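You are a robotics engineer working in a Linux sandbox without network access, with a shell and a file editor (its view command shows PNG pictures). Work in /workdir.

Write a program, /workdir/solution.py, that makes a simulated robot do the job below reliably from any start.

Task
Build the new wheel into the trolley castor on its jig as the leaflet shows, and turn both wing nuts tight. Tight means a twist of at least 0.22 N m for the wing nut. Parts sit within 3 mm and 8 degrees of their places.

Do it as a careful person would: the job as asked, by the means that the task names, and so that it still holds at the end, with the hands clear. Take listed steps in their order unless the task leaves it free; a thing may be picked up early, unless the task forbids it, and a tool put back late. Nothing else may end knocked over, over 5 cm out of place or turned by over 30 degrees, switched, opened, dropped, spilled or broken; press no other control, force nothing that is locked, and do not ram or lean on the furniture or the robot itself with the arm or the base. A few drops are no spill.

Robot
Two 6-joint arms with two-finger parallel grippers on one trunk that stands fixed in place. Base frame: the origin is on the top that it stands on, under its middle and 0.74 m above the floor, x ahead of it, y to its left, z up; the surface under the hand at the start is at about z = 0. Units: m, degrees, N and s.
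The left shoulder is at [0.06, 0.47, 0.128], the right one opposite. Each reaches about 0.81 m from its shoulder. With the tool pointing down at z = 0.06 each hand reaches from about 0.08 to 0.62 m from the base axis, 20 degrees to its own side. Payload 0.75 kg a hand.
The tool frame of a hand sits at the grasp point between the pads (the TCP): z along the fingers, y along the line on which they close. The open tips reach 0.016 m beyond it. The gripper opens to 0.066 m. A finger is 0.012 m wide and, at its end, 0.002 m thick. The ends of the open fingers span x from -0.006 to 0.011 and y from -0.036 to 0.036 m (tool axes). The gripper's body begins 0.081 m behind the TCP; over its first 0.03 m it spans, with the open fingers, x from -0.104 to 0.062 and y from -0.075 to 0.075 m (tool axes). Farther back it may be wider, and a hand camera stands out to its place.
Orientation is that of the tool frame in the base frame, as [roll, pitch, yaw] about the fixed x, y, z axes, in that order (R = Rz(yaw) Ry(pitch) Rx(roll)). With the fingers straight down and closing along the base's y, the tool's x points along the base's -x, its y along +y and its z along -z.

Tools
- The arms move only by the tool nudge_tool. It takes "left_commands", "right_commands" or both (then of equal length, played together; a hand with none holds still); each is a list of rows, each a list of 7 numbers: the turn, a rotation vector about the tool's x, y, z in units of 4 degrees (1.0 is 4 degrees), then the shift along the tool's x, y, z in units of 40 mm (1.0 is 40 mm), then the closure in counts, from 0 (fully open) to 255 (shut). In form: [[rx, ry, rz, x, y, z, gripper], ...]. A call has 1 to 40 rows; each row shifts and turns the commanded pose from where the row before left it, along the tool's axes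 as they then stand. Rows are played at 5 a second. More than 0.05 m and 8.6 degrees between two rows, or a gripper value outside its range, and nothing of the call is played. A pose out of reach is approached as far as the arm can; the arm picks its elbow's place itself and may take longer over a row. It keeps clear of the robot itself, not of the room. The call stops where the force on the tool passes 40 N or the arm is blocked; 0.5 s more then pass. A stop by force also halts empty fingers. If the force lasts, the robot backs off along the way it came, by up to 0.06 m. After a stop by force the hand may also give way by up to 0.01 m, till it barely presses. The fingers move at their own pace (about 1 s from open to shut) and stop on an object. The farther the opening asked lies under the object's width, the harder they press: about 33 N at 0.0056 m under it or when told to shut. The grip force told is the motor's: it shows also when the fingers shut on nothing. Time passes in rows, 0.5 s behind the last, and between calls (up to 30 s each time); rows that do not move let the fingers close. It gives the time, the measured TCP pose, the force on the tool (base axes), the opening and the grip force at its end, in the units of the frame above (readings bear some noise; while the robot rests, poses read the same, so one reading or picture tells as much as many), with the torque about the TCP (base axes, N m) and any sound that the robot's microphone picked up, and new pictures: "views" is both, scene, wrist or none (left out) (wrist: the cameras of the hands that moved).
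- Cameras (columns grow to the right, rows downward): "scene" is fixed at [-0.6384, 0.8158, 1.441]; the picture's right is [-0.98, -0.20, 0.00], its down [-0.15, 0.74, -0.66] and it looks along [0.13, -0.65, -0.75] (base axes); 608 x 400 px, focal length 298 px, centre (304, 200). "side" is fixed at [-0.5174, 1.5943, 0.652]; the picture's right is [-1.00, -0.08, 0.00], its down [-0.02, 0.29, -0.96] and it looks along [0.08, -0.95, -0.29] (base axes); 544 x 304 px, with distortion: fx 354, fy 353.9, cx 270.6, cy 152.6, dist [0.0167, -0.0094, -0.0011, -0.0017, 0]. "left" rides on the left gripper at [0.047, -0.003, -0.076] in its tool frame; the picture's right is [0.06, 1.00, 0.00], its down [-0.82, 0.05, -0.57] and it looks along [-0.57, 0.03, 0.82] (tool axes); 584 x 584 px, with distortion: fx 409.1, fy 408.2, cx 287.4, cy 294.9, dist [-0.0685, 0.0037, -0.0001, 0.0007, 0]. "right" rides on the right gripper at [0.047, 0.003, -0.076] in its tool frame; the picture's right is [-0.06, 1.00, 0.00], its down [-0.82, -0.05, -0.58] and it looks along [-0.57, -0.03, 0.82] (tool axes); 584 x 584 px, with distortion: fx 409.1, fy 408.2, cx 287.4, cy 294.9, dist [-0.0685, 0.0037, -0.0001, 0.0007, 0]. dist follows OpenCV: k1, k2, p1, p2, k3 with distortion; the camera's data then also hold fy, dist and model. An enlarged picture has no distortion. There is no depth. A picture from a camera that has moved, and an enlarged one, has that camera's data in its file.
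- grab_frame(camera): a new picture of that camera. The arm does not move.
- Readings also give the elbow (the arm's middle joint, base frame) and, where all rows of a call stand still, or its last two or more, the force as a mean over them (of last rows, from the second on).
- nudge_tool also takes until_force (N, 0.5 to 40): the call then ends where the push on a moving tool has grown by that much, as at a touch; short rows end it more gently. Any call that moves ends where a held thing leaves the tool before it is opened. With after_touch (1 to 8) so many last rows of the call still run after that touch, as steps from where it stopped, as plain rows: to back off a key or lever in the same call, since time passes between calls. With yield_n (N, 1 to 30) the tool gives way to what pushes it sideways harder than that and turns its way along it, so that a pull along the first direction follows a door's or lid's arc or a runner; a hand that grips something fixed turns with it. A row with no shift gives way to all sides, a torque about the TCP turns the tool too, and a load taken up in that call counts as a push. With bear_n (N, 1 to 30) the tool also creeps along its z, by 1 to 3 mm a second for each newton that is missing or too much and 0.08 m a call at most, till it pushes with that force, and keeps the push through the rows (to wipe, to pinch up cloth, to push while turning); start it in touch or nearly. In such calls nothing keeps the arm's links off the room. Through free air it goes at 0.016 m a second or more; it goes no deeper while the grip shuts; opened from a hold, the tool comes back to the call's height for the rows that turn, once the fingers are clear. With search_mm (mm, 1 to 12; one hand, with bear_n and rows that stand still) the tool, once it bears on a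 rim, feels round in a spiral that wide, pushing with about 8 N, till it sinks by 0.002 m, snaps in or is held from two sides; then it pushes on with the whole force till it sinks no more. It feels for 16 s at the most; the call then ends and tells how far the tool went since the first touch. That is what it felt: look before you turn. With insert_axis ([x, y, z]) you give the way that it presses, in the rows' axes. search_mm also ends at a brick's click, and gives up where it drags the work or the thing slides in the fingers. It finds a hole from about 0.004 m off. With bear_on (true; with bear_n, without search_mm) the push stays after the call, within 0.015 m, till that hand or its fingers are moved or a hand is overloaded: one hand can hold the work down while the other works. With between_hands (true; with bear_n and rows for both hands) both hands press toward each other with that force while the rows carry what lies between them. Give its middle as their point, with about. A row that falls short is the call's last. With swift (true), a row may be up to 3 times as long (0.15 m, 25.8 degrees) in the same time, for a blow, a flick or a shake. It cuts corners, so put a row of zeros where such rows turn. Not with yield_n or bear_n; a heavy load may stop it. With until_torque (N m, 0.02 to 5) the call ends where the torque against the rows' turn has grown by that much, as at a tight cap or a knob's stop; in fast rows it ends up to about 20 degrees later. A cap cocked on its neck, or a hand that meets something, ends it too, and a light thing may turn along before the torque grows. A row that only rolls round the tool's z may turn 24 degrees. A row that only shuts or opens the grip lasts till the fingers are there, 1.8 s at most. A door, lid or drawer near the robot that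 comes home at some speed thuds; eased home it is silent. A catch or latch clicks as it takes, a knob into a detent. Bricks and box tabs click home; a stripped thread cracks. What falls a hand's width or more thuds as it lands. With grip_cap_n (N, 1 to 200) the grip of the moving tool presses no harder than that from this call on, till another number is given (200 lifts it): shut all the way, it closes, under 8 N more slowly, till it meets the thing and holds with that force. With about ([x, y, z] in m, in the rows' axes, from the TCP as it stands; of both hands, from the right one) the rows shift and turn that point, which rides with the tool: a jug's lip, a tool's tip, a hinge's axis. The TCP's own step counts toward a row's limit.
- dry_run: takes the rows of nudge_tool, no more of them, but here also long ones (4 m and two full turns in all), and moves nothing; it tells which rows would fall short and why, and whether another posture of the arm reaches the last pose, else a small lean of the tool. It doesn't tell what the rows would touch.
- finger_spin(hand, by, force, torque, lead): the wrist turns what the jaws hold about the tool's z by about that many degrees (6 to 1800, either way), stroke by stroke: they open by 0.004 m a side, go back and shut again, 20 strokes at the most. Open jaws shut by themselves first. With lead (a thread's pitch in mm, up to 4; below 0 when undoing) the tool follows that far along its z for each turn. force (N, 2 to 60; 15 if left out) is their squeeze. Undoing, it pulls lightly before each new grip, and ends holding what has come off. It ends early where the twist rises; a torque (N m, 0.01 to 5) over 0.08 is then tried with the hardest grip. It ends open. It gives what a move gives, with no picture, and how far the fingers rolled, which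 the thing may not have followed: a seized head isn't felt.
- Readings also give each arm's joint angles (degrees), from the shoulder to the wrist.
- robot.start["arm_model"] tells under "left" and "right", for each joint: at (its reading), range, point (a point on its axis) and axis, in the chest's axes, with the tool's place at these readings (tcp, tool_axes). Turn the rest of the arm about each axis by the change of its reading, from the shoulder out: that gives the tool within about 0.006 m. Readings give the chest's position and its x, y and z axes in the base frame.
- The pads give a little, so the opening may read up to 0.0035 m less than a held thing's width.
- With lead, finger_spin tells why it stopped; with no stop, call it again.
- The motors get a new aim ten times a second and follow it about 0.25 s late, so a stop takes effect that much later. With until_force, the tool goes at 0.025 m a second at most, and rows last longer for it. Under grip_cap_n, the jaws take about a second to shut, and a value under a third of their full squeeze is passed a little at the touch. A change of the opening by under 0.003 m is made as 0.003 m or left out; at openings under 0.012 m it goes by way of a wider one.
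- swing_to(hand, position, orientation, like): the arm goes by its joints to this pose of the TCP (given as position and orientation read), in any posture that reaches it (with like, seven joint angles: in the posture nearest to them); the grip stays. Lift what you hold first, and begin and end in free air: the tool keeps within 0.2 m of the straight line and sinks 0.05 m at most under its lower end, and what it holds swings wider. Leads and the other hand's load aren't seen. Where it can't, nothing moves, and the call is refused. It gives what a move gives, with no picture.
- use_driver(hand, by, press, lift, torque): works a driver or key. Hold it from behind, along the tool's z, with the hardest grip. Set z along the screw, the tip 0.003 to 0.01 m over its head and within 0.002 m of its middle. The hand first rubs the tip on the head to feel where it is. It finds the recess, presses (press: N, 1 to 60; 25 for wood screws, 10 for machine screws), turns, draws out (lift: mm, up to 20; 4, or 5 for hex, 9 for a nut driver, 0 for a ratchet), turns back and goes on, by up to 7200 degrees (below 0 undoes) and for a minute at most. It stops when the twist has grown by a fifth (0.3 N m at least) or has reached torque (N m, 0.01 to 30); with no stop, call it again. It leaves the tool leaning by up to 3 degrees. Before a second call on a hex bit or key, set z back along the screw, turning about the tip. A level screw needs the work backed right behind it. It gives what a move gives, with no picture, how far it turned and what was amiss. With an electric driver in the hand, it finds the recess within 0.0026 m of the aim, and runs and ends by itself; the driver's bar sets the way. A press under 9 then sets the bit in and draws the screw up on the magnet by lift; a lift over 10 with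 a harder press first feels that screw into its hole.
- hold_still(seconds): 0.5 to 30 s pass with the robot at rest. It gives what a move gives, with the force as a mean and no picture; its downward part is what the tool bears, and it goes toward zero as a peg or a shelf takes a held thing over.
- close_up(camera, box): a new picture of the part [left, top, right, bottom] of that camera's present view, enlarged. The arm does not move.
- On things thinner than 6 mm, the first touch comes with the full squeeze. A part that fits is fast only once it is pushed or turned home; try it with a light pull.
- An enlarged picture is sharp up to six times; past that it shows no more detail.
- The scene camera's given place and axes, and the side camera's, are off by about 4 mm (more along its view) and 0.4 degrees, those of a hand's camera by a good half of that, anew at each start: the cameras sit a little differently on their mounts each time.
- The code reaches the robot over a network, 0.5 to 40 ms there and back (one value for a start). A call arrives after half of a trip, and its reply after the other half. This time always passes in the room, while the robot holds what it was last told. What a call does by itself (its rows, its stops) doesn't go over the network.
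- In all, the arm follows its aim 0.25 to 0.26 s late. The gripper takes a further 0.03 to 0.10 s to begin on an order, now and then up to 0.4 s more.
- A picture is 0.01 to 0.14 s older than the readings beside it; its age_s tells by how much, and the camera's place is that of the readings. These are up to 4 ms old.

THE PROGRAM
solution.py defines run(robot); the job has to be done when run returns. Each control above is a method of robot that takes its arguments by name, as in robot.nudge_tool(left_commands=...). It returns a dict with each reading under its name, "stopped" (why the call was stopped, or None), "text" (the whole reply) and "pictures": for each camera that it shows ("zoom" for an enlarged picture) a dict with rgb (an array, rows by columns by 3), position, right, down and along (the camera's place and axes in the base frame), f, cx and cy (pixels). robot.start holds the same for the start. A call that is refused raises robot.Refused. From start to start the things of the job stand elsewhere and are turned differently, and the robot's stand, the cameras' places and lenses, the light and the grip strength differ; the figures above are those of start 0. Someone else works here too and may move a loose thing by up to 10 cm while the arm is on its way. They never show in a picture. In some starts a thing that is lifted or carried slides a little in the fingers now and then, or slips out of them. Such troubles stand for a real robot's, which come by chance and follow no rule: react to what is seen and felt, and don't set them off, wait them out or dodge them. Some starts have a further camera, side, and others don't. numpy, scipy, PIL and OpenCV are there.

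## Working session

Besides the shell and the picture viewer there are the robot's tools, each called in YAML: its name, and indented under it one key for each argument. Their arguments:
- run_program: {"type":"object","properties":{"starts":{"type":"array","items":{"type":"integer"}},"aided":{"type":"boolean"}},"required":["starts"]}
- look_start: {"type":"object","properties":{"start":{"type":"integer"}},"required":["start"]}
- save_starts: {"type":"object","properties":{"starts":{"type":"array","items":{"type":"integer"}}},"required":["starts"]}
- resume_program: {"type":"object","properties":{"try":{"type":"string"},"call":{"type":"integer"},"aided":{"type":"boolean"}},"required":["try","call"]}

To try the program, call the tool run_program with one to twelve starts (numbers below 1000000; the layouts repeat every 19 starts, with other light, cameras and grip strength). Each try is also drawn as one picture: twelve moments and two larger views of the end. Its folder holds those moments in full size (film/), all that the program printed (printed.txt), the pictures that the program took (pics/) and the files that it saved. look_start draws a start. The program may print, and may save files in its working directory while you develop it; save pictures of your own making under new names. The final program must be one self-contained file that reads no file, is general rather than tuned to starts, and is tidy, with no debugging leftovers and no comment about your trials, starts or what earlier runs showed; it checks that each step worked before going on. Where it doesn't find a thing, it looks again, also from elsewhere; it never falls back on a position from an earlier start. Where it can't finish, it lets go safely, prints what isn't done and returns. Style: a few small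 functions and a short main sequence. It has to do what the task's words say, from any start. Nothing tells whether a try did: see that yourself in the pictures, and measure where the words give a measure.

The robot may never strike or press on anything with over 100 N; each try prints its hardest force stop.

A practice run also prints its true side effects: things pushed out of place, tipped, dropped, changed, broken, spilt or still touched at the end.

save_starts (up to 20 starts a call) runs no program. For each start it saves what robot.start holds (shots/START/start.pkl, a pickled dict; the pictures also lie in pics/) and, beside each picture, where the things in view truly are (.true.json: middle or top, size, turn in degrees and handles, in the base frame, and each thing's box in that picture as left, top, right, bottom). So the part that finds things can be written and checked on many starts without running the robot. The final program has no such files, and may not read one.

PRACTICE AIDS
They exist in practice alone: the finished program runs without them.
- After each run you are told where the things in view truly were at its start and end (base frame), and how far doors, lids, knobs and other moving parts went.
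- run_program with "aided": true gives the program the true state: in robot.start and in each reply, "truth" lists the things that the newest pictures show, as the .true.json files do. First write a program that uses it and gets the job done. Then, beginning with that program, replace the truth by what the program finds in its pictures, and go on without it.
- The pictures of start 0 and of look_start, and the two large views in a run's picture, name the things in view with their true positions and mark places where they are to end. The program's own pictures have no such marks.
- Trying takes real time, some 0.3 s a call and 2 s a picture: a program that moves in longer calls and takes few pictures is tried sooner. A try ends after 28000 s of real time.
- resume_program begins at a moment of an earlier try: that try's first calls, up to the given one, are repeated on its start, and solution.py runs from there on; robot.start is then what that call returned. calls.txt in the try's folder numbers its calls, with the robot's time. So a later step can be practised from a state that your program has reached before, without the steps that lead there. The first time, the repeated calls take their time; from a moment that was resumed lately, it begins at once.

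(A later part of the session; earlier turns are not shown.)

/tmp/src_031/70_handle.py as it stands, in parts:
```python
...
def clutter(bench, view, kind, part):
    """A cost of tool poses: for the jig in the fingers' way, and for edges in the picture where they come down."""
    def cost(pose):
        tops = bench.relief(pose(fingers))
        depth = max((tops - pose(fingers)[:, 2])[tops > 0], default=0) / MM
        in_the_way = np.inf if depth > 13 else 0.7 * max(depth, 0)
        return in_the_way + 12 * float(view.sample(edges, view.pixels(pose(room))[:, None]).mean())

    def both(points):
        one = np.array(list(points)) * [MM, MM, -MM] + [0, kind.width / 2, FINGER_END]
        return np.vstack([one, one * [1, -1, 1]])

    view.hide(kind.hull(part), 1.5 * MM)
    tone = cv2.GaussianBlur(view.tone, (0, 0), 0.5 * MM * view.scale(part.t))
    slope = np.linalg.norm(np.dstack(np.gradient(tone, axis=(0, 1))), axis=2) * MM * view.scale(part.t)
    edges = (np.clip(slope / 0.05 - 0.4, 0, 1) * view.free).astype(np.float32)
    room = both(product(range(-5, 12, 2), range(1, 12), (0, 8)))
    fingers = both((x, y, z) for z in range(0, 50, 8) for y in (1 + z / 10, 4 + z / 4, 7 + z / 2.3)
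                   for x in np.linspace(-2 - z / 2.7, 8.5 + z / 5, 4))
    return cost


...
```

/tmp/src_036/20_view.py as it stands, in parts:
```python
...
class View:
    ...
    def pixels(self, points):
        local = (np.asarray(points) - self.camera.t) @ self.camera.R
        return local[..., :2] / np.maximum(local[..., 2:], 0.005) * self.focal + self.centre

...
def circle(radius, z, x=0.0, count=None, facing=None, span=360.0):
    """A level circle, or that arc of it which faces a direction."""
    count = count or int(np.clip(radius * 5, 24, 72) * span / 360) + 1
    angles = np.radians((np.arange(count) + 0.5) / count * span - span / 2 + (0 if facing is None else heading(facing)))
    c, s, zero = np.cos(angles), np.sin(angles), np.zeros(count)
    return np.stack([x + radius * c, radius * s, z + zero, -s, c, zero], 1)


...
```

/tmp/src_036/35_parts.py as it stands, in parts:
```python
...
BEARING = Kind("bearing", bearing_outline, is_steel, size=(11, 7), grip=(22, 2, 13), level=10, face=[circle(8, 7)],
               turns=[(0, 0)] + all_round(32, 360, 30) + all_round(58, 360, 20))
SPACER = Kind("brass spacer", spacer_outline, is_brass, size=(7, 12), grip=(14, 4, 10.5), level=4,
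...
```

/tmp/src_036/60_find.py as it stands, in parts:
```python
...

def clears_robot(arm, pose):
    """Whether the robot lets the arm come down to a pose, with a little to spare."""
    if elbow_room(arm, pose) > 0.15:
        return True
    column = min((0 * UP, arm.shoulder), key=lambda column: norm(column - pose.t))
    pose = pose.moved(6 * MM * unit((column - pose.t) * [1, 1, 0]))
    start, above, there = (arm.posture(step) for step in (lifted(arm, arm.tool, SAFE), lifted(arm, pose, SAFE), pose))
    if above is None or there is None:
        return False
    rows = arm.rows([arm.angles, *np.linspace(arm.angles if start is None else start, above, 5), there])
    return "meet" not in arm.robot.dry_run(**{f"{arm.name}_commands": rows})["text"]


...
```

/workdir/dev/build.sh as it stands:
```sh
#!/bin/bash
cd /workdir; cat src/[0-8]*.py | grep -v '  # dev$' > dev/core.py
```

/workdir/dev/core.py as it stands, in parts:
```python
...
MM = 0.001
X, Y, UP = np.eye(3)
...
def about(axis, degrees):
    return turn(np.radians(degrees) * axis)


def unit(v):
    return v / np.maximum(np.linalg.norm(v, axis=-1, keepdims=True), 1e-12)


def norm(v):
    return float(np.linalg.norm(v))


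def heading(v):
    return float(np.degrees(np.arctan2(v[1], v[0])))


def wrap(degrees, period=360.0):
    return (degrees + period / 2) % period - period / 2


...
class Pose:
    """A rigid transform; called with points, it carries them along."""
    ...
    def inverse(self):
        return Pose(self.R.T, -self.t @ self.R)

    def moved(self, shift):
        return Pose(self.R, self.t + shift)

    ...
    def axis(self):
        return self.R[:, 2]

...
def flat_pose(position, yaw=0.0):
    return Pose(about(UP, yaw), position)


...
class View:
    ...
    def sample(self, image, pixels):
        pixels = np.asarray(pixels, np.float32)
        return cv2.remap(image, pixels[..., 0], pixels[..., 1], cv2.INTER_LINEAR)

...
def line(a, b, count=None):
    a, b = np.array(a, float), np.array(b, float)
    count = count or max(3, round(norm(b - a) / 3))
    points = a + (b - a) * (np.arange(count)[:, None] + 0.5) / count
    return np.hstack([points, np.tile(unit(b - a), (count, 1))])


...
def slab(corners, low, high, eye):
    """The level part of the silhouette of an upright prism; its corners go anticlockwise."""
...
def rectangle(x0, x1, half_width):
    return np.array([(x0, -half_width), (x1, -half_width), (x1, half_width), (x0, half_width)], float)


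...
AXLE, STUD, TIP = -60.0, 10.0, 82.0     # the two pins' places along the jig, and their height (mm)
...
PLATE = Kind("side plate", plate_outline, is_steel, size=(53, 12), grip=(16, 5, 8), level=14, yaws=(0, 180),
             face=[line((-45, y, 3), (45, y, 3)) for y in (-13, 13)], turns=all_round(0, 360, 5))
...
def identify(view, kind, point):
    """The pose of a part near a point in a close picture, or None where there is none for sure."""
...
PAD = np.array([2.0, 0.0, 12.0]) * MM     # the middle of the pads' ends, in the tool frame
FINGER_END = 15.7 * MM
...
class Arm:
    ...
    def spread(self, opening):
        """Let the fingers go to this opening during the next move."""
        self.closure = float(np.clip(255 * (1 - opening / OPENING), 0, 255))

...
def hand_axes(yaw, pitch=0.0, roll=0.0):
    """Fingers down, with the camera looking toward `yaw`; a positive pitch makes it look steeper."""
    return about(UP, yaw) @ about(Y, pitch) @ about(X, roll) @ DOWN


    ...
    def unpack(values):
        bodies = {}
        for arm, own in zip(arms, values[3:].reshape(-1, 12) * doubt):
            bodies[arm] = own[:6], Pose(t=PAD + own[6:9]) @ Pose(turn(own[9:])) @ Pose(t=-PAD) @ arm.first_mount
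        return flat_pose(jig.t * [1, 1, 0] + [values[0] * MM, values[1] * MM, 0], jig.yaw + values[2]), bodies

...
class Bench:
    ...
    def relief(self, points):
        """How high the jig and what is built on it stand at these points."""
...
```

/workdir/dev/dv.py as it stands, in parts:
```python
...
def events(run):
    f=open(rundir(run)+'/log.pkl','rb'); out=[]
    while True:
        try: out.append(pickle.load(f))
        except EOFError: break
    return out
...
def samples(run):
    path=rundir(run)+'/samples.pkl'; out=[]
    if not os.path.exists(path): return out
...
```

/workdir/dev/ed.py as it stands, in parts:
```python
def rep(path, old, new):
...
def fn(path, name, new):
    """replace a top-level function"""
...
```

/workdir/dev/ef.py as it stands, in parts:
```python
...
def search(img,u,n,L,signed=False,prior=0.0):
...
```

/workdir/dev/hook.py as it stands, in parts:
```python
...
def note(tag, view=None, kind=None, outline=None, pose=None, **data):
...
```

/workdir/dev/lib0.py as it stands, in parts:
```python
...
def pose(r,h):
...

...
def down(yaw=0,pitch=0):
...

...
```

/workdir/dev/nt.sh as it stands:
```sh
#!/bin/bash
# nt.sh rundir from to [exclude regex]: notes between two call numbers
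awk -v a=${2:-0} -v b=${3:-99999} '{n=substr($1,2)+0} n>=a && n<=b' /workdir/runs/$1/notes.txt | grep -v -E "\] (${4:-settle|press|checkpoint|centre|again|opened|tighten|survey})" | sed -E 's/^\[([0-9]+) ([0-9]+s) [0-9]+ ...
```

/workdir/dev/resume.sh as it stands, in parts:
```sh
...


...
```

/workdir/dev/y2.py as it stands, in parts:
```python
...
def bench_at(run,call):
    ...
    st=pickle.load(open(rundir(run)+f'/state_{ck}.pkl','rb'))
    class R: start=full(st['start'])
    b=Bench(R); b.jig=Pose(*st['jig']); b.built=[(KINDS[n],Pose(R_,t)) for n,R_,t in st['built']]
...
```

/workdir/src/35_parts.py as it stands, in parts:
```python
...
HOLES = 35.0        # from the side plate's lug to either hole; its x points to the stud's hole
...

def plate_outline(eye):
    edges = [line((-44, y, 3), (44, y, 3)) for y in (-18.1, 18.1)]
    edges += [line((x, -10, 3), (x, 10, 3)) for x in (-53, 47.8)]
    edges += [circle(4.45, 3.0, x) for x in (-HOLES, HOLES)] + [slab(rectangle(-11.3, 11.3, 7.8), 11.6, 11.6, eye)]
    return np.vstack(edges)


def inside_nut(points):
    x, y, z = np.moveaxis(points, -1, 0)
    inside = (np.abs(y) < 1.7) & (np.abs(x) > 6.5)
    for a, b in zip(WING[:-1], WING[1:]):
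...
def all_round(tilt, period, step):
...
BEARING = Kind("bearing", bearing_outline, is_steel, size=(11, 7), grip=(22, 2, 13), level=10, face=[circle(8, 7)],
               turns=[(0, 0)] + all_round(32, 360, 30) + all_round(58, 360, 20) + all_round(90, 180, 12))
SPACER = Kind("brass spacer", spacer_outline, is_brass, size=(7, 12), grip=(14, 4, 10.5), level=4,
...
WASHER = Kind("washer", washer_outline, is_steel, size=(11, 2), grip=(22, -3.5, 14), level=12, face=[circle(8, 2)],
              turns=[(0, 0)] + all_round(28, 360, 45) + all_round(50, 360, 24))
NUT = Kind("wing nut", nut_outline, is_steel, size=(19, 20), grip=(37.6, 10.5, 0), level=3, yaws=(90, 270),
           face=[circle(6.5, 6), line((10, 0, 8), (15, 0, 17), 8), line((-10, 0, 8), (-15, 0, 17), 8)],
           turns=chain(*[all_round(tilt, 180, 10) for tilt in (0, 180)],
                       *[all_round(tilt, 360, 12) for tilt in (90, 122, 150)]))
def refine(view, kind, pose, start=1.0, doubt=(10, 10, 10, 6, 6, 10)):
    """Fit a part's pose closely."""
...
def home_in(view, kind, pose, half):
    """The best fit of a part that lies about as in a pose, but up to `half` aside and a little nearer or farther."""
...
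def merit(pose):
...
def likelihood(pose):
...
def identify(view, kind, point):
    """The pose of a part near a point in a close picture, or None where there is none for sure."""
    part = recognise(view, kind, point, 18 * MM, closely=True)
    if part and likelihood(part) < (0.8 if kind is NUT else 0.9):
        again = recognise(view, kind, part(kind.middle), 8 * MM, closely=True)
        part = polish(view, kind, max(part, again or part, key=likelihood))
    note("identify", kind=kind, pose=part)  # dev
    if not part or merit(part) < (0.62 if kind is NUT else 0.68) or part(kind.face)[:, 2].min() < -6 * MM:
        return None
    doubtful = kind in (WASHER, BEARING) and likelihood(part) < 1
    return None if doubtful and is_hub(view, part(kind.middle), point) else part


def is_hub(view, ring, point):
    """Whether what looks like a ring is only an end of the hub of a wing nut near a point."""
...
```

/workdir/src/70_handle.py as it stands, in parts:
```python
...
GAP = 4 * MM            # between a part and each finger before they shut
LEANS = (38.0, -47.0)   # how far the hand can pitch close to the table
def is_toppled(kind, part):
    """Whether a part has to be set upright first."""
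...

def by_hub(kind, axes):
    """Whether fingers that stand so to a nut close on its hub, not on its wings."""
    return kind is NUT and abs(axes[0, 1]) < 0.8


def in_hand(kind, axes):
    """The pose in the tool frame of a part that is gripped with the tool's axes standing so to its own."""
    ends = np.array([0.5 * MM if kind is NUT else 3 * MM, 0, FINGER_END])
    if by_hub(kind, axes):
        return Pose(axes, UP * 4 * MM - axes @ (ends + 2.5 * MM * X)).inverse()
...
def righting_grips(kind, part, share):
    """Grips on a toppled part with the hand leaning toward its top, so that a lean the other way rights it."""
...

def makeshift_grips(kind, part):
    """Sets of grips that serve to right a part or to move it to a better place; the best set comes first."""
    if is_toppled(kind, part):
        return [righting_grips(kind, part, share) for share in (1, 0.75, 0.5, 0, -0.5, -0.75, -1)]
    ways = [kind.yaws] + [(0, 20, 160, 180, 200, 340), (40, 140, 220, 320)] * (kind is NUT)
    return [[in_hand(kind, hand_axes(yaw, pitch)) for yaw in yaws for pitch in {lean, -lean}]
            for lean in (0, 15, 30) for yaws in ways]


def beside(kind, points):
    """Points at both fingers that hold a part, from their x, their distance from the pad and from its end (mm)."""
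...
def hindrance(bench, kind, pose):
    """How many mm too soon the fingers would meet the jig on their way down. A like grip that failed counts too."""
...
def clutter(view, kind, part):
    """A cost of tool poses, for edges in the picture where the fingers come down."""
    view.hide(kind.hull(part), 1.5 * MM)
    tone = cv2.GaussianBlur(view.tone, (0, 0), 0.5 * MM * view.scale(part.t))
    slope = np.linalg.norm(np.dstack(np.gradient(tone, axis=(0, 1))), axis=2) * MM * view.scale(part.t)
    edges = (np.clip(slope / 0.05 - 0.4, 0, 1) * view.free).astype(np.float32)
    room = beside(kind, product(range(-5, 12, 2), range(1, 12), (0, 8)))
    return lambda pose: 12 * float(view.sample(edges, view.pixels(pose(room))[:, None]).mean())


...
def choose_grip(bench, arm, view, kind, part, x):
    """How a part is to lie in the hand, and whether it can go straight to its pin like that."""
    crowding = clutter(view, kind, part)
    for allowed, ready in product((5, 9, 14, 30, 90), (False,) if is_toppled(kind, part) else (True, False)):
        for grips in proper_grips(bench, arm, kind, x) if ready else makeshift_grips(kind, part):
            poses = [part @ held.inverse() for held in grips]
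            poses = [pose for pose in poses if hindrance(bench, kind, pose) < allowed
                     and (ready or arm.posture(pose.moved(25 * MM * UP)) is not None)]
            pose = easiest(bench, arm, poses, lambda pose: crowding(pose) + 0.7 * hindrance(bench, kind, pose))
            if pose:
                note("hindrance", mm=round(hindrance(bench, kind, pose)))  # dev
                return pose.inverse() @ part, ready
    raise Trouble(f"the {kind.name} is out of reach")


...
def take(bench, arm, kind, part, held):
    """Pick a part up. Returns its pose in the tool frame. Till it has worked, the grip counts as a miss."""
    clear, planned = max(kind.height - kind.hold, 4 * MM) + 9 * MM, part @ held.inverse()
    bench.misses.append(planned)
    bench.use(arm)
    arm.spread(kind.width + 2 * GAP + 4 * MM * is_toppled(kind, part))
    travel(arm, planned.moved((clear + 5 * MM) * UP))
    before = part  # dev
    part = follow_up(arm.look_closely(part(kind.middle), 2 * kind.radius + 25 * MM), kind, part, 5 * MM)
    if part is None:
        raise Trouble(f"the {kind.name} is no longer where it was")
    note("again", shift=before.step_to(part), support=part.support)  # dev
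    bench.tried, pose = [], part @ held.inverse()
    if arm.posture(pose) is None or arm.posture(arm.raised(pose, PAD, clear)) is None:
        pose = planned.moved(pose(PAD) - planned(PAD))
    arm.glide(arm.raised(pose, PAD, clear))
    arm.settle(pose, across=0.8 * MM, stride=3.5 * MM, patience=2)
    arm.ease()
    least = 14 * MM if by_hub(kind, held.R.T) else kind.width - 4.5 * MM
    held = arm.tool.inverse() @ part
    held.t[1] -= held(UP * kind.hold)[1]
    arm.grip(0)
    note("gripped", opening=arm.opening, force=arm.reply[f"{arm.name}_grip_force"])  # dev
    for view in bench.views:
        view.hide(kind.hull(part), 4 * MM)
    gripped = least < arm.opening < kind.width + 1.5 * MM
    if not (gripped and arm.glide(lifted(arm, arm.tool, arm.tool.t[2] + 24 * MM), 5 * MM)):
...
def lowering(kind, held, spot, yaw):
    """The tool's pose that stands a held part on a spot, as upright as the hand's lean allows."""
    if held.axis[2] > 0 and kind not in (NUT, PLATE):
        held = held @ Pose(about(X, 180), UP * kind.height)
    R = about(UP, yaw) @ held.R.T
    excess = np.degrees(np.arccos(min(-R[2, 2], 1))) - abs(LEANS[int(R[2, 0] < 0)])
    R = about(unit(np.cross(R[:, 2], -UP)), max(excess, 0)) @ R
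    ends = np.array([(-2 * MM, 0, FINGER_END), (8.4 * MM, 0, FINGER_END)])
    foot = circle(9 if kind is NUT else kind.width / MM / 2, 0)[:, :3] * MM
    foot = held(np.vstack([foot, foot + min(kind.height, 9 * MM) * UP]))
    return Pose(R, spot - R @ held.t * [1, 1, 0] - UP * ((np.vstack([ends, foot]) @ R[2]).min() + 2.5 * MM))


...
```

```bash
cd /workdir; dev/nt.sh 038_start117 142 200 | grep -v "identify\|strays\|jig" | head -40;  dev/nt.sh 038_start122 995 1135 | grep -v "identify\|strays\|jig\|tip\|placed\|spot" | head -50
```

```text
142 free bearing n021 at=[288.4,118.5,13.4] tilt=0.0 sup=0.41/33
142 TROUBLE why=the bearing is no longer where it was at=[285.81,120.78,50.34]
146 inspect bearing n022 at=[288.0,118.1,12.4] tilt=0.3 sup=1.00/80
146 hindrance mm=4
146 grip arm=left ready=True lean=0.0
150 free bearing n023 at=[288.5,118.2,13.2] tilt=0.0 sup=0.46/37
150 TROUBLE why=the bearing is no longer where it was at=[287.74,121.09,52.47]
160 inspect bearing n027 at=[292.7,67.9,46.5] tilt=95.8 sup=0.92/55
160 hindrance mm=20
160 grip arm=left ready=False lean=121.83
163 spot at=[128.0,180.0,0.0] room=0.1
166 free bearing n029 at=[296.7,66.2,37.8] tilt=90.1 sup=0.86/51
170 gripped opening=25.6 force=24.0
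172 TROUBLE why=the bearing did not come up in the fingers at=[289.58,63.05,73.33]
177 inspect bearing n030 at=[292.4,67.3,48.8] tilt=74.9 sup=0.68/41
177 hindrance mm=17
177 grip arm=left ready=False lean=100.87
180 spot at=[128.0,180.0,0.0] room=0.1
183 free bearing n032 at=[296.7,69.4,41.0] tilt=75.5 sup=0.24/27
183 TROUBLE why=the bearing is no longer where it was at=[295.69,68.5,81.57]
187 inspect bearing n033 at=[295.1,68.3,48.6] tilt=87.5 sup=0.87/52
187 hindrance mm=22
187 grip arm=left ready=False lean=113.47
190 spot at=[128.0,180.0,0.0] room=0.1
193 free bearing n035 at=[294.6,68.3,38.2] tilt=87.5 sup=0.68/40
197 gripped opening=24.1 force=24.1
199 TROUBLE why=the bearing did not come up in the fingers at=[290.07,65.56,75.29]
1005 inspect nut n135
1009 inspect nut n136
1013 inspect nut n137
1021 inspect nut n139 at=[225.6,-31.4,14.8] tilt=120.1 sup=0.76/118
1021 hindrance mm=8
1021 grip arm=left ready=False lean=96.61
1028 free nut n141 at=[226.1,-32.0,12.5] tilt=120.1 sup=0.79/117
1035 gripped opening=0.0 force=25.8
1038 TROUBLE why=the nut did not come up in the fingers at=[234.68,-32.81,49.34]
1044 inspect nut n142 at=[226.7,-30.8,13.8] tilt=120.2 sup=0.80/123
1045 hindrance mm=8
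1045 grip arm=left ready=False lean=120.21
1051 free nut n144 at=[225.9,-31.1,11.5] tilt=120.2 sup=0.85/87
1057 gripped opening=14.2 force=32.8
1060 TROUBLE why=the nut did not come up in the fingers at=[229.07,-33.16,51.11]
1066 inspect nut n145 at=[226.1,-30.0,13.7] tilt=120.4 sup=0.81/125
1066 hindrance mm=12
1066 grip arm=left ready=False lean=120.4
1072 free nut n147 at=[225.7,-30.1,13.8] tilt=120.4 sup=0.90/140
1084 gripped opening=13.8 force=32.6
1087 TROUBLE why=the nut did not come up in the fingers at=[238.9,-30.53,50.87]
1093 inspect nut n148 at=[226.8,-31.8,14.1] tilt=120.2 sup=0.79/122
1093 hindrance mm=8
1093 grip arm=left ready=False lean=139.24
1099 free nut n150 at=[225.5,-31.9,14.1] tilt=120.2 sup=0.76/115
1108 gripped opening=14.9 force=33.1
1111 TROUBLE why=the nut did not come up in the fingers at=[231.13,-30.37,50.18]
1117 inspect nut n151 at=[228.0,-30.6,13.7] tilt=120.3 sup=0.81/125
1117 hindrance mm=13
1117 grip arm=left ready=False lean=101.29
1123 free nut n153 at=[228.1,-30.4,13.3] tilt=120.3 sup=0.86/133
1130 gripped opening=0.0 force=25.3
1133 TROUBLE why=the nut did not come up in the fingers at=[237.7,-32.82,48.85]
```

```bash
cd /workdir; python3 dev/sheet.py pics/a.png 4 380 runs/038_start117/n0{20,21,27,29}* runs/038_start122/n1{39,41,44,47}* runs/038_start125/n0{58,63,64,68}*; dev/nt.sh 038_start122 1028 1035 xx | cut -c1-100;  dev/nt.sh 038_start122 1051 1057 xx | cut -c1-100
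```

```text
1028 free nut n141 at=[226.1,-32.0,12.5] tilt=120.1 sup=0.79/117
1028 again shift=[0.48,-0.63,-2.29,-0.86,-0.21,-0.46] support=0.79
1029 settle miss=[1.33,1.04,-15.33,1.18,0.54,0.35] force=[4.3,-10.4,-1.6]
1030 settle miss=[1.17,1.28,-14.44,1.23,0.65,-0.4] force=[-1.0,0.3,3.7]
1031 settle miss=[0.93,1.05,-14.1,1.07,0.91,-0.46] force=[-0.5,-1.1,8.5]
1032 settle miss=[0.93,1.05,-14.1,1.07,0.91,-0.46] force=[1.1,-6.2,9.1]
1033 settle miss=[0.81,0.92,-13.88,0.93,1.08,-0.52] force=[-0.1,-5.4,9.7]
1034 settle miss=[0.67,0.48,-13.38,0.41,1.66,-0.05] force=[-2.0,0.9,5.4]
1035 gripped opening=0.0 force=25.8
1051 free nut n144 at=[225.9,-31.1,11.5] tilt=120.2 sup=0.85/87
1051 again shift=[-0.8,-0.29,-2.33,0.26,0.06,-0.8] support=0.85
1052 settle miss=[-0.57,-0.7,-16.77,0.99,0.35,-0.14] force=[3.6,-7.5,-1.5]
1053 settle miss=[0.31,-0.04,-13.6,1.21,0.31,0.35] force=[-1.3,2.3,1.8]
1054 settle miss=[0.72,0.06,-12.7,1.23,0.21,0.05] force=[-1.2,2.3,8.3]
1055 settle miss=[0.68,0.23,-12.79,1.16,0.5,0.05] force=[-2.9,4.6,10.2]
1057 gripped opening=14.2 force=32.8
```

View /workdir/pics/a.png

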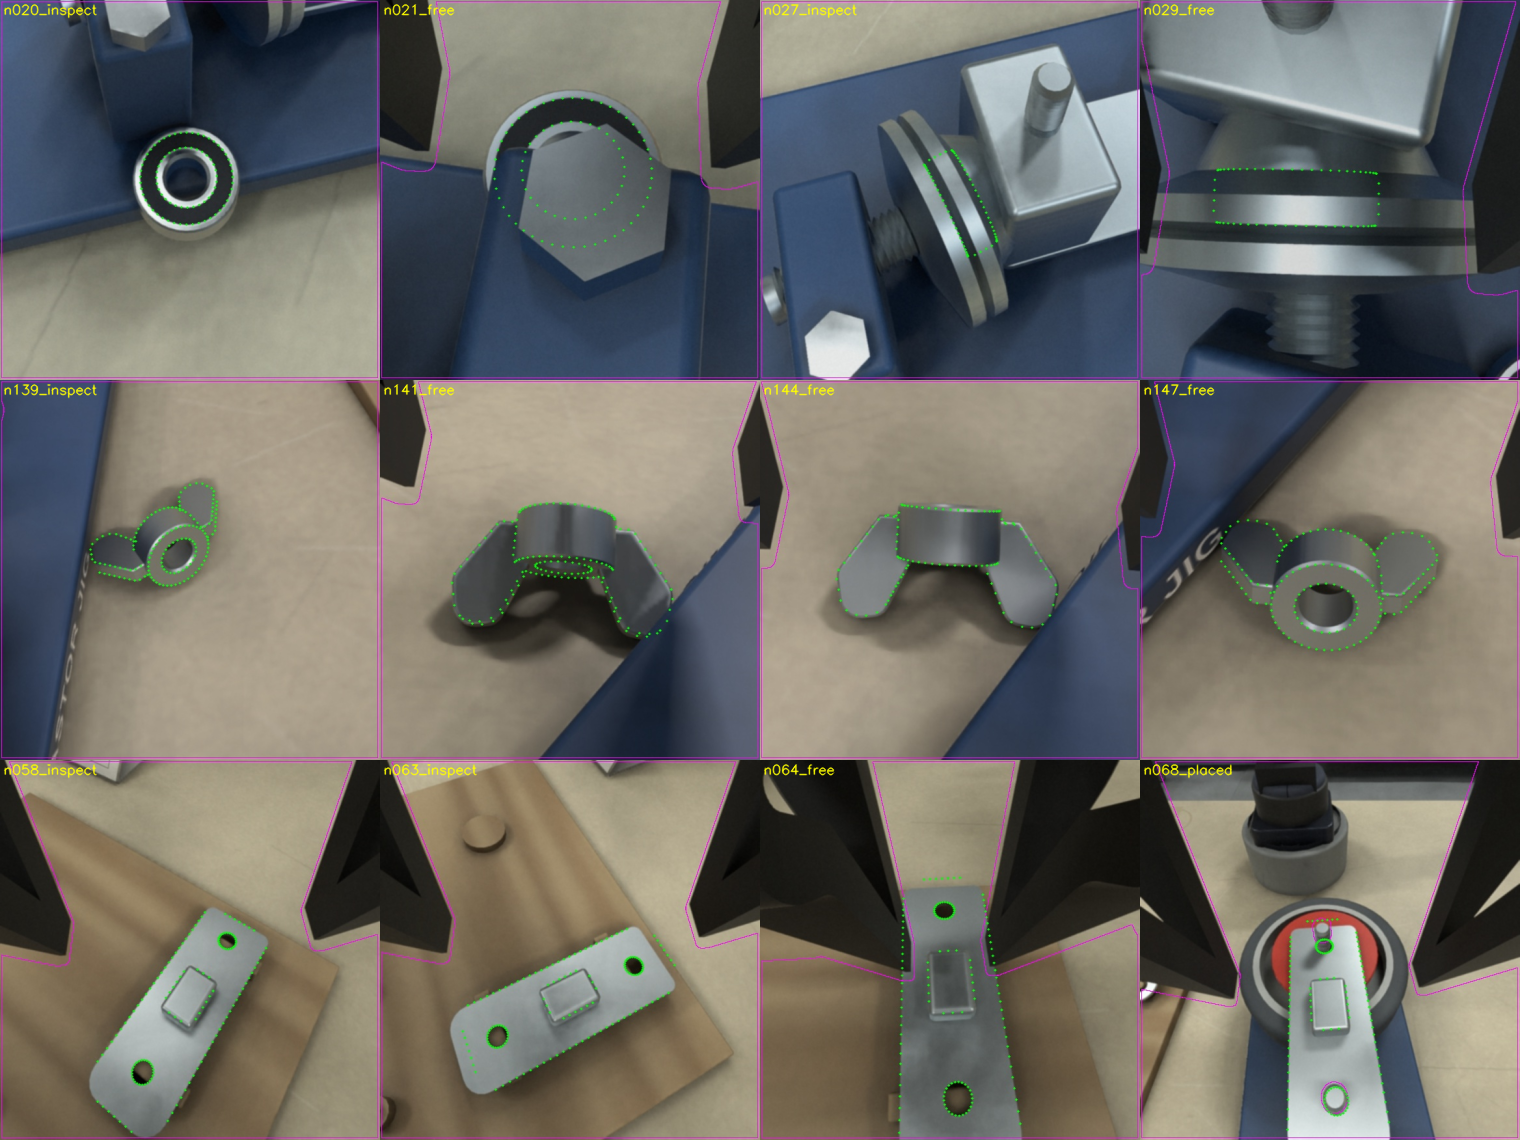

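```bash
cd /workdir/dev; sed -n '/^def circle/,/^def flanks/p;/^def line/,/^$/p' ../src/20_view.py | head -40; cat > /tmp/q5.py <<'EOF'
import sys; sys.path.insert(0,'/workdir/dev')
from y2 import *
ims=[]
for run in ('38:125','36:102'):
    s=[s for s in samples(run) if s['tag']=='inspect' and s['kind']=='side plate'][0]
    v=unpack(s['view']); part=identify(v,PLATE,s['point'])
    xs,ys=np.meshgrid(np.arange(-60,55,.1),np.arange(-22,22,.1)); P=part(np.dstack([xs,ys,0*xs+3])*MM)
    px=v.pixels(P).astype(np.float32); im=cv2.remap(np.uint8(v.rgb),px[...,0],px[...,1],cv2.INTER_CUBIC)
    for cx,r in ((-53+12,12),(47.8-4,4)):
        for sy in (-1,1): 
            for a in range(0,360,15): cv2.circle(im,(int((cx+60+r*np.cos(np.radians(a)))*10),int((22+sy*(18.1-r)+r*np.sin(np.radians(a)))*10)),1,(0,255,0),-1)
    ims.append(im)
cv2.imwrite('/workdir/pics/a.png',np.vstack(ims)[...,::-1])
EOF
python3 /tmp/q5.py
```

```text
def line(a, b, count=None):
    a, b = np.array(a, float), np.array(b, float)
    count = count or max(3, round(norm(b - a) / 3))
    points = a + (b - a) * (np.arange(count)[:, None] + 0.5) / count
    return np.hstack([points, np.tile(unit(b - a), (count, 1))])

def circle(radius, z, x=0.0, count=None, facing=None, span=360.0):
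    """A level circle, or that arc of it which faces a direction."""
    count = count or int(np.clip(radius * 5, 24, 72) * span / 360) + 1
    angles = np.radians((np.arange(count) + 0.5) / count * span - span / 2 + (0 if facing is None else heading(facing)))
    c, s, zero = np.cos(angles), np.sin(angles), np.zeros(count)
    return np.stack([x + radius * c, radius * s, z + zero, -s, c, zero], 1)


def flanks(radius, low, high, eye, x=0.0, count=6):
```

View /workdir/pics/a.png

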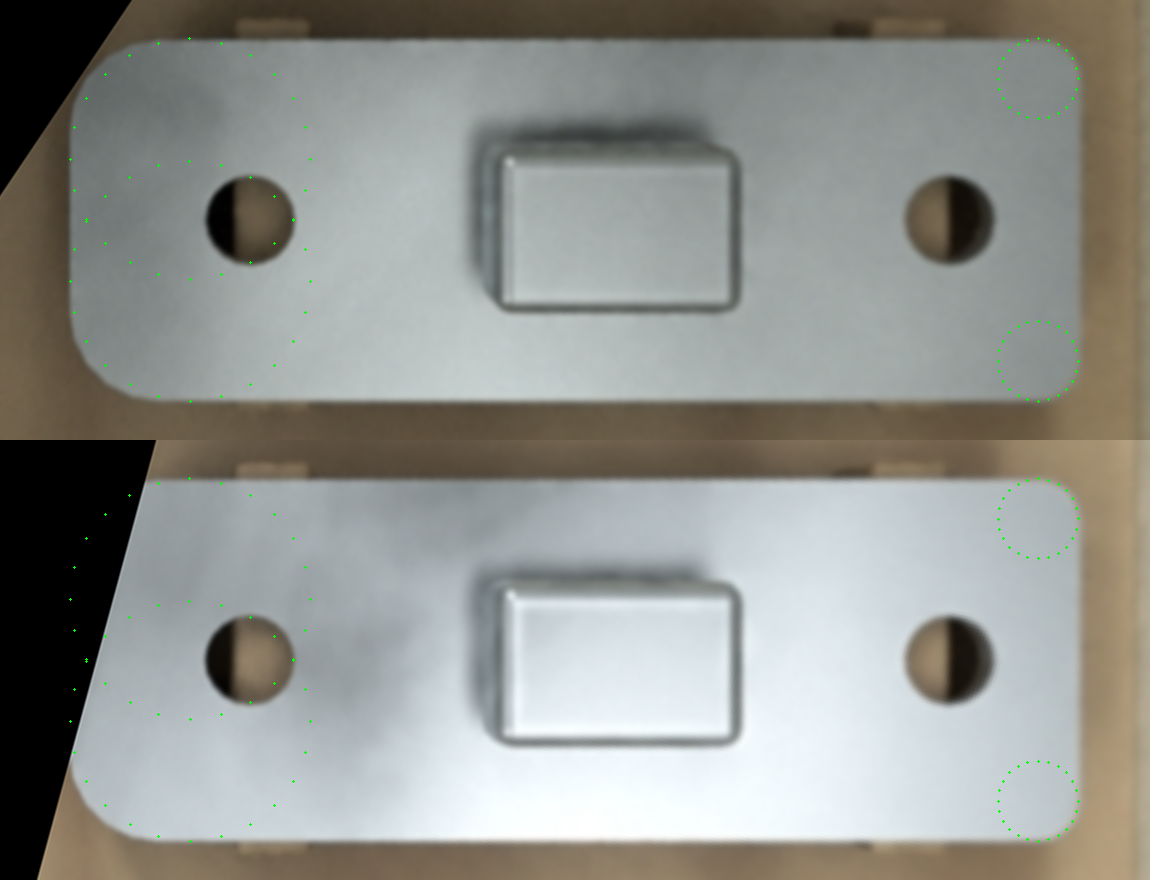

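```bash
cd /workdir/dev; cat > /tmp/e6.py <<'EOF'
import sys; sys.path.insert(0,'/workdir/dev')
from ed import *
fn('35_parts.py','plate_outline','''def plate_outline(eye):
    edges = [line((-44, y, 3), (44, y, 3)) for y in (-18.1, 18.1)]
    for x, corner in ((-53, 9), (48, 4)):
        edges.append(line((x, corner - 18, 3), (x, 18 - corner, 3), 12))
        for side in (-1, 1):
            arc = circle(corner, 3, np.sign(x) * 44, 4, (np.sign(x), side), 90)
            edges.append(arc + [0, side * (18.1 - corner), 0, 0, 0, 0])
    edges += [circle(4.45, 3.0, x) for x in (-HOLES, HOLES)] + [slab(rectangle(-11.3, 11.3, 7.8), 11.6, 11.6, eye)]
    return np.vstack(edges)
''')
rep('35_parts.py',' + all_round(58, 360, 20) + all_round(90, 180, 12))',' + all_round(58, 360, 20))')
rep('35_parts.py','''    note("identify", kind=kind, pose=part)  # dev
''','''    if part and kind is PLATE:
        part = max(part, refine(view, kind, part @ flat_pose(0 * X, 180), 0.3), key=merit)
    note("identify", kind=kind, pose=part)  # dev
''')
rep('35_parts.py','''    doubtful = kind in (WASHER, BEARING) and likelihood(part) < 1
    return None if doubtful and is_hub(view, part(kind.middle), point) else part
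''','''    doubtful = kind in (WASHER, BEARING) and likelihood(part) < 1
    return None if doubtful and not is_ring(view, part, point) else part
''')
fn('35_parts.py','is_hub','''def is_ring(view, ring, point):
    """Whether what looks like a ring shows its face, and is not just the hub of a wing nut near a point."""
    nut, sight = identify(view, NUT, point), unit(ring.t - view.camera.t)
    hub = nut and min(norm(np.cross(sight, nut(z * MM * UP) - ring(2 * MM * UP))) for z in (0, 9)) < 4 * MM
    return abs(sight @ ring.axis) > 0.3 and not hub
''')
EOF
python3 /tmp/e6.py; ./build.sh; cat > z10.py <<'EOF'
"""plate: identify on all inspect samples; margin of the right way round"""
from rp import *
from multiprocessing import Pool
cv2.setNumThreads(1)
def one(run):
    out=[]
    for s in samples(run):
        if s['kind']=='side plate' and s['tag'] in ('inspect','follow'):
            v=unpack(s['view'])
            part=identify(v,PLATE,s['point']) if s['tag']=='inspect' else home_in(v,PLATE,Pose(*s['pose']),5*MM)
            if part:
                o=refine(v,PLATE,part@flat_pose(0*X,180),0.3)
                out.append(f"{s['tag'][0]}{100*merit(part):.0f}/{100*merit(o):.0f}"+(f"@{part.yaw:.0f}" if s['tag']=='inspect' else ''))
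            else: out.append('-')
    return run,out
if __name__=='__main__':
    for r,o in Pool(2).map(one,sys.argv[1:]): print(r,*o)
EOF
python3 z10.py 38:{115,116,118,119,120,121,122,125,126,127,130} 36:{102,103,106,107,108,109,110,112,113,114,123,124}
```

```text
38:115 i96/74@-1 f95/76 i96/79@-0 f99/78 f88/72
38:116 i89/69@6 f93/78 i93/70@5 f87/67 f97/73
38:118 i93/80@1 f94/78 i98/76@150 f96/81 i89/68@146 f97/84 i100/78@15 f100/84 f96/71
38:119 i95/75@5 f96/80 i92/69@5 f94/84 f98/69
38:120 i96/75@4 f95/77 i92/68@-106 f98/72 i93/71@-103 f98/74 f98/69
38:121 i86/67@-3 f88/69 i96/75@-3 f93/74 f98/81
38:122 i90/76@3 f93/70 i96/74@3 f97/71 f87/60
38:125 i93/73@-6 f96/80 i95/80@-6 f75/90 f79/96
38:126 i95/83@-2 f98/80 i91/68@-105 f90/74 i92/74@-102 f91/77 f93/73
38:127 i93/73@-0 f94/69 i92/68@0 f92/65 f85/60
38:130 i86/72@0 f91/73 i96/74@-0 f95/77 f96/79
36:102 i97/78@-3 f93/78 f95/82
36:103 i96/80@3 f98/82 f93/77
36:106 i99/72@-6 f96/81 f92/75
36:107 i88/64@-2 f97/77 i93/71@-135 f97/72 f94/70
36:108 i99/84@-0 f98/80 f90/73
36:109 i99/86@-7 f98/82 f97/82
36:110 i99/81@-6 f96/77 f95/74
36:112 i87/64@0 f95/77 f93/73
36:113 i98/76@-2 f98/78 f93/78
36:114 i96/79@2 f97/81 f94/79
36:123 i96/75@4 f94/76 f95/83
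36:124 i96/73@4 f94/78 f85/76
```

```bash
cd /workdir/dev; cat > /tmp/e7.py <<'EOF'
import sys; sys.path.insert(0,'/workdir/dev')
from ed import *
fn('70_handle.py','by_hub','''def by_hub(kind, axes):
    """Whether fingers that stand so to a nut close on its hub, not on its wings."""
    return kind is NUT and abs(axes[0, 1]) < 0.8


def span(kind, held):
    """How wide a part is between the fingers."""
    return 20 * MM if by_hub(kind, held.R.T) else kind.width
''')
fn('70_handle.py','makeshift_grips','''def hub_grips(nut, yaws, lean):
    """Grips on the hub of a toppled nut, for where there is no room at its wings."""
    turns = [hand_axes(nut.yaw + yaw, pitch) for yaw in yaws for pitch in {lean, -lean}]
    return [Pose(R, nut(4.5 * MM * UP) - R @ [3 * MM, 0, 9.5 * MM]).inverse() @ nut for R in turns]


def makeshift_grips(kind, part):
    """Sets of grips that serve to right a part or to move it to a better place; the best set comes first."""
    across = [(0, 20, 160, 180, 200, 340), (40, 140, 220, 320)] * (kind is NUT)
    if is_toppled(kind, part):
        return ([righting_grips(kind, part, share) for share in (1, 0.75, 0.5, 0, -0.5, -0.75)]
                + [hub_grips(part, yaws, lean) for yaws in across for lean in (0, 15, 30)])
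    return [[in_hand(kind, hand_axes(yaw, pitch)) for yaw in yaws for pitch in {lean, -lean}]
            for lean in (0, 15, 30) for yaws in [kind.yaws] + across]
''')
fn('70_handle.py','beside','''def beside(width, points):
    """Points at both fingers that hold a part, from their x, their distance from the pad and from its end (mm)."""
    one = np.array(list(points)) * [MM, MM, -MM] + [0, width / 2, FINGER_END]
    return np.vstack([one, one * [1, -1, 1]])
''')
fn('70_handle.py','hindrance','''def hindrance(bench, kind, part, pose):
    """By how many mm the jig stands in the way of the fingers or of the camera. A like grip that failed counts too."""
    finger = ((x, y, z) for z in range(0, 50, 8) for y in (1 + z / 10, 4 + z / 4, 7 + z / 2.3)
              for x in np.linspace(-2 - z / 2.7, 8.5 + z / 5, 4))
    sight = ((3 + z / 2.5, 3, z) for z in range(12, 70, 6))
    points = pose(np.vstack([beside(span(kind, pose.inverse() @ part), finger), beside(0, sight)]))
    tops = bench.relief(points)
    alike = sum(1 if pose.axis @ miss.axis > 0.97 else 0.6 for miss in bench.misses
                if norm(pose(PAD) - miss(PAD)) < 10 * MM and abs(pose.R[:, 1] @ miss.R[:, 1]) > 0.85)
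    return np.max((tops - points[:, 2])[tops > 0], initial=0) / MM + 4 * alike ** 2
''')
rep('70_handle.py','''    room = beside(kind, product(range(-5, 12, 2), range(1, 12), (0, 8)))
    return lambda pose: 12 * float(view.sample(edges, view.pixels(pose(room))[:, None]).mean())
''','''    return cost
''')
rep('70_handle.py','''where the fingers come down."""
''','''where the fingers come down."""
    def cost(pose):
        room = beside(span(kind, pose.inverse() @ part), product(range(-5, 12, 2), range(1, 12), (0, 8)))
        return 12 * float(view.sample(edges, view.pixels(pose(room))[:, None]).mean())

''')
rep('70_handle.py','if hindrance(bench, kind, pose) < allowed','if hindrance(bench, kind, part, pose) < allowed')
rep('70_handle.py','0.7 * hindrance(bench, kind, pose))','0.7 * hindrance(bench, kind, part, pose))')
rep('70_handle.py','mm=round(hindrance(bench, kind, pose))','mm=round(hindrance(bench, kind, part, pose))')
rep('70_handle.py','arm.spread(kind.width + 2 * GAP + 4','arm.spread(span(kind, held) + 2 * GAP + 4')
rep('70_handle.py','least = 14 * MM if','least = 6 * MM if')
rep('70_handle.py','''    R = about(UP, yaw) @ held.R.T
    excess = np.degrees(np.arccos(min(-R[2, 2], 1))) - abs(LEANS[int(R[2, 0] < 0)])
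    R = about(unit(np.cross(R[:, 2], -UP)), max(excess, 0)) @ R
''','''    x, y, z = held.axis
    R = hand_axes(yaw, np.clip(heading((-z, x)) * (abs(y) < 0.55), min(LEANS), max(LEANS)))
''')
rep('70_handle.py',"as upright as the hand's lean allows","as upright as pitching the hand makes it")
EOF
python3 /tmp/e7.py; ./build.sh; cat > /tmp/q6.py <<'EOF'
import sys,time; sys.path.insert(0,'/workdir/dev')
from y2 import *
for run,call,n,k,a in (('38:117',138,20,BEARING,0),('38:122',1021,139,NUT,0),('38:122',1021,139,NUT,1)):
    b,_=bench_at(run,call); arm=b.arms[a]
    s=[s for s in samples(run) if s['tag']=='inspect' and s['note']==n][0]
    v=unpack(s['view']); part=identify(v,k,s['point']); t=time.time()
    held,ready=choose_grip(b,arm,v,k,part,AXLE); p=part@held.inverse()
    print(run,ready,round(wrap(p.yaw-b.jig.yaw)),round(180-p.tilt),span(k,held),round(hindrance(b,k,part,p),1),round(time.time()-t,1), held.axis.round(2), lowering(k,held,np.array([.1,.2,0]),0).t.round(3))
for s in samples('38:117'):
    if s['tag']=='inspect' and s['kind']=='bearing':
        p=identify(unpack(s['view']),BEARING,s['point']); print(s['note'],p and (round(p.tilt),round(merit(p),2)),end='; ')
EOF
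python3 /tmp/q6.py; cd ..; echo; dev/nt.sh 038_start125 840 1180 | grep -E "DROP|inspect.*at=|grip |TROUBLE|====" | cut -c1-110
```

```text
858 inspect nut n111 at=[55.2,-103.1,12.5] tilt=120.6 sup=0.81/129
878 TROUBLE why=the nut is out of reach at=[45.95,-114.82,84.56]
888 inspect nut n112 at=[55.7,-103.0,13.0] tilt=120.3 sup=0.76/120
918 TROUBLE why=the nut is out of reach at=[64.88,-98.26,76.2]
927 inspect nut n113 at=[55.4,-103.2,13.3] tilt=120.4 sup=0.77/121
957 TROUBLE why=the nut is out of reach at=[63.99,-97.65,78.38]
1043 TROUBLE why=no nut was found at=[0.26,0.54,0.21]
1100 inspect nut n159 at=[55.3,-103.1,13.1] tilt=120.4 sup=0.75/117
1101 grip arm=right ready=False lean=73.45
1141 inspect nut n163 at=[42.9,-192.5,0.1] tilt=1.0 sup=0.85/108
1143 grip arm=right ready=True lean=0.0Traceback (most recent call last):
  File "/tmp/q6.py", line 7, in <module>
    held,ready=choose_grip(b,arm,v,k,part,AXLE); p=part@held.inverse()
               ~~~~~~~~~~~^^^^^^^^^^^^^^^^^^^^^
  File "/workdir/dev/core.py", line 1402, in choose_grip
    for grips in proper_grips(bench, arm, kind, x) if ready else makeshift_grips(kind, part):
                 ^^^^^^^^^^^^^^^^^^^^^^^^^^^^^^^^^^^^^^^^^^^^^^^^^^^^^^^^^^^^^^^^^^^^^^^^^^^
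  File "/workdir/dev/core.py", line 1395, in proper_grips
    yield [held for group in groups if placing(bench, arm, kind, group[0], x, spare) for held in group]
                                       ~~~~~~~^^^^^^^^^^^^^^^^^^^^^^^^^^^^^^^^^^^^^^
  File "/workdir/dev/core.py", line 1385, in placing
    return easiest(bench, arm, list(filter(in_reach, poses)),
                   lambda pose: 3 * (kind is not NUT) * (pose.R[:, 1] @ bench.jig.R[:, 0]) ** 4)
  File "/workdir/dev/core.py", line 1141, in easiest
    return next((poses[i] for i in np.argsort(costs) if np.isfinite(costs[i]) and clears_robot(arm, poses[i])), None)
  File "/workdir/dev/core.py", line 1141, in <genexpr>
    return next((poses[i] for i in np.argsort(costs) if np.isfinite(costs[i]) and clears_robot(arm, poses[i])), None)
                                                                                  ~~~~~~~~~~~~^^^^^^^^^^^^^^^
  File "/workdir/dev/core.py", line 1123, in clears_robot
    return "meet" not in arm.robot.dry_run(**{f"{arm.name}_commands": rows})["text"]
                         ^^^^^^^^^^^^^^^^^
AttributeError: type object 'R' has no attribute 'dry_run'
```

```bash
cd /workdir/dev; sed -i "s/    class R: start=full(st\['start'\])/    class R: start=full(st['start']); dry_run=staticmethod(lambda **k: {'text':''})/" y2.py; python3 /tmp/q6.py; cat > /tmp/q7.py <<'EOF'
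import sys,re; sys.path.insert(0,'/workdir/dev')
from y2 import *
ev=[e for e in events('38:125') if e[0]=='call']
print()
for n in list(range(859,863))+list(range(889,895))+[1101]:
    print(n, ev[n-1][2]['text'][27:230].replace('\n',' '))
from collections import Counter
c=Counter()
for d in glob.glob('/workdir/runs/03[3568]_start*'):
    r=re.search(r'0(\d+)_start(\d+)',d); 
    for e in events(f'{r[1]}:{r[2]}'):
        if e[0]=='call' and e[1][0]=='dry_run':
            t=e[2]['text']; m=re.search(r'short: (rows? [^(]*)\(',t)
            c[(m[1] if m else 'ok', 'meet' in t, 'no clear posture' in t)]+=1
print(c.most_common(12))
EOF
python3 /tmp/q7.py
```

```text
38:117 True -85 8 0.022 4.1 0.2 [ 0.14  0.   -0.99] [0.105 0.2   0.015]
38:122 False -73 0 0.02 0.0 0.0 [-0.3  -0.81  0.5 ] [0.104 0.196 0.017]
38:122 False -73 0 0.02 0.0 0.0 [-0.3  -0.81  0.5 ] [0.104 0.196 0.017]
13 (0, 1.0); 20 (0, 1.0); 22 (0, 1.0); 27 None; 30 None; 33 None; 
859 : row 6 (row 6: the arm would meet the robot's body; short by 0.004 m and 0.0 degrees; no clear posture reaches the last pose from here; it does with the tool turned by [9.0, 5.0, -11.0] degrees about th
860 : row 6 (row 6: the arm would meet the robot's body; short by 0.012 m and 0.0 degrees; no clear posture reaches the last pose from here; it does with the tool turned by [-7.0, 13.0, 0.0] degrees about th
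861 : row 6 (row 6: the arm would meet the robot's body; short by 0.01 m and 0.0 degrees; no clear posture reaches the last pose from here; it does with the tool turned by [11.0, 6.0, -8.0] degrees about the
862 : row 6 (row 6: the arm would meet the robot's body; short by 0.014 m and 0.0 degrees; no clear posture reaches the last pose from here; it does with the tool turned by [3.0, 14.0, -5.0] degrees about th
889 : row 6 (row 6: the arm would meet the robot's body; short by 0.012 m and 0.0 degrees; no clear posture reaches the last pose from here; it does with the tool turned by [-7.0, 13.0, 1.0] degrees about th
890 : row 6 (row 6: the arm would meet the robot's body; short by 0.008 m and 0.0 degrees; no clear posture reaches the last pose from here; it does with the tool turned by [9.0, 5.0, -11.0] degrees about th
891 : row 6 (row 6: the arm would meet the robot's body; short by 0.014 m and 0.0 degrees; no clear posture reaches the last pose from here; it does with the tool turned by [11.0, 6.0, -8.0] degrees about th
892 : row 6 (row 6: the arm would meet the robot's body; short by 0.015 m and 0.0 degrees; no clear posture reaches the last pose from here; it does with the tool turned by [3.0, 14.0, -4.0] degrees about th
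893 : row 4, 5, 6 (row 4: the arm would meet the robot's body; short by 0.004 m and 47.0 degrees; no clear posture reaches the last pose from here; it does with the tool turned by [11.0, 6.0, 8.0] degrees ab
894 : row 6 (row 6: the arm would meet the robot's body; short by 0.01 m and 0.0 degrees; no clear posture reaches the last pose from here; it does with the tool turned by [2.0, 13.0, 7.0] degrees about the 
1101 
[(('ok', False, False), 1149), (('row 6 ', True, True), 434), (('row 4, 5, 6 ', True, True), 14), (('row 6 ', True, False), 8), (('row 4, 5, 6 ', True, False), 5), (('row 5, 6 ', True, False), 3), (('row 5, 6 ', True, True), 1), (('row 4, 6 ', True, True), 1), (('row 3, 4, 5, 6 ', True, True), 1)]
```

```bash
cd /workdir/dev; cat > /tmp/e8.py <<'EOF'
import sys; sys.path.insert(0,'/workdir/dev')
from ed import *
rep('60_find.py','''def clears_robot(arm, pose):
    """Whether the robot lets the arm come down to a pose, with a little to spare."""''','''def clears_robot(arm, pose, spare):
    """Whether the robot lets the arm come down to a pose, with some room to spare."""''')
rep('60_find.py','pose.moved(6 * MM * unit((column','pose.moved(spare * unit((column')
rep('60_find.py','''    return next((poses[i] for i in np.argsort(costs) if np.isfinite(costs[i]) and clears_robot(arm, poses[i])), None)''','''    poses = [poses[i] for i in np.argsort(costs) if np.isfinite(costs[i])]
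    return next((pose for pose in poses if clears_robot(arm, pose, max(6 - bench.attempt, 1) * MM)), None)''')
EOF
python3 /tmp/e8.py; cd ..; ls runs/038_start122/state* runs/038_start117/state* | tail -5; grep DROP runs/038_start122/notes.txt | tail -1 | cut -c1-60; ls runs/038_start117/state*; sed -n '/^def restore/,/^$/p' dev/hook.py
```

```text
runs/038_start122/state_521.pkl
runs/038_start122/state_587.pkl
runs/038_start122/state_660.pkl
runs/038_start122/state_801.pkl
runs/038_start122/state_921.pkl
[987 1226s 3134] DROP wing nut  at=[124.4, -38.1, 138.45] wh
runs/038_start117/state_36.pkl
runs/038_start117/state_99.pkl
def restore(robot, path):
    state = _pickle.load(open(path, 'rb')); now = robot.start; start = state['start']
    for p in start['pictures'].values(): p['rgb'] = cv2.imdecode(p['png'], cv2.IMREAD_COLOR)
    robot.start = start; bench = Bench(robot); bench.jig = Pose(*state['jig']); _LOG['calls'] = state['calls']
    _dump(('origin', None, _strip(start)))
    if 't' not in now: now = robot.hold_still(seconds=0.5)
    robot.last = now
    kinds = {k.name: k for k in (GUARD, BEARING, SPACER, WHEEL, PLATE, WASHER, NUT)}
    bench.built = [(kinds[n], Pose(R, t)) for n, R, t in state['built']]
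    for arm, a in zip(bench.arms, state['arms']):
        arm.offsets, arm.lag, arm.closure, arm.neutral, arm.mount = a['offsets'], a['lag'], a['closure'], a['neutral'], Pose(*a['mount'])
        arm.read(now)
        if arm.name == state['busy']: bench.busy = arm
    return bench, state['extra']
```

```bash
cd /workdir; dev/resume.sh 038_start122 921
```

```text
(no output)
```

resume_program:
  try: "038_start122"
  call: 1020
  aided: true

```text
start 122: the program ran to its end; ended at 1661 s after 240 calls; force stops 0; side effects: none; picture: runs/039_start122/film.png
truly, at the start (base frame, m): castor fork middle [0.227, 0.049, 0.041], turned -23.0 degrees; thread guard middle [0.18, 0.34, 0.019], turned 93.0 degrees; thread guard middle [0.185, 0.25, 0.019], turned 93.0 degrees; ball bearing middle [0.269, 0.365, 0.02], turned 93.0 degrees; ball bearing middle [0.276, 0.235, 0.02], turned 93.0 degrees; brass spacer middle [0.314, 0.26, 0.014], turned 134.0 degrees; new trolley wheel middle [0.29, -0.165, 0.027], turned 93.0 degrees; fork side plate middle [0.292, -0.285, 0.026], turned 3.0 degrees; wing nut middle [0.118, -0.184, 0.01], turned -173.0 degrees; wing nut middle [0.125, -0.257, 0.01], turned -103.0 degrees; wheel board middle [0.263, -0.221, 0.01], turned -87.0 degrees; castor leaflet middle [0.476, 0.056, 0.133], turned -86.0 degrees; hub parts board middle [0.228, 0.297, 0.01], turned -87.0 degrees
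truly, at the end (base frame, m): castor fork middle [0.227, 0.049, 0.041], turned -23.0 degrees; thread guard middle [0.172, 0.072, 0.059], turned 69.0 degrees; thread guard middle [0.172, 0.072, 0.027], turned 40.0 degrees; new trolley wheel middle [0.172, 0.072, 0.043], turned 174.0 degrees; fork side plate middle [0.201, 0.06, 0.069], turned -23.0 degrees; flat washer middle [0.236, 0.045, 0.067], turned 106.0 degrees; flat washer middle [0.172, 0.073, 0.067], turned -111.0 degrees; wing nut middle [0.172, 0.072, 0.084], turned -113.0 degrees; wing nut middle [0.236, 0.045, 0.077], turned -36.0 degrees; hub parts board middle [0.228, 0.302, 0.01], turned -86.0 degrees; wheel board middle [0.263, -0.221, 0.01], turned -87.0 degrees; castor leaflet middle [0.476, 0.056, 0.133], turned -86.0 degrees
```

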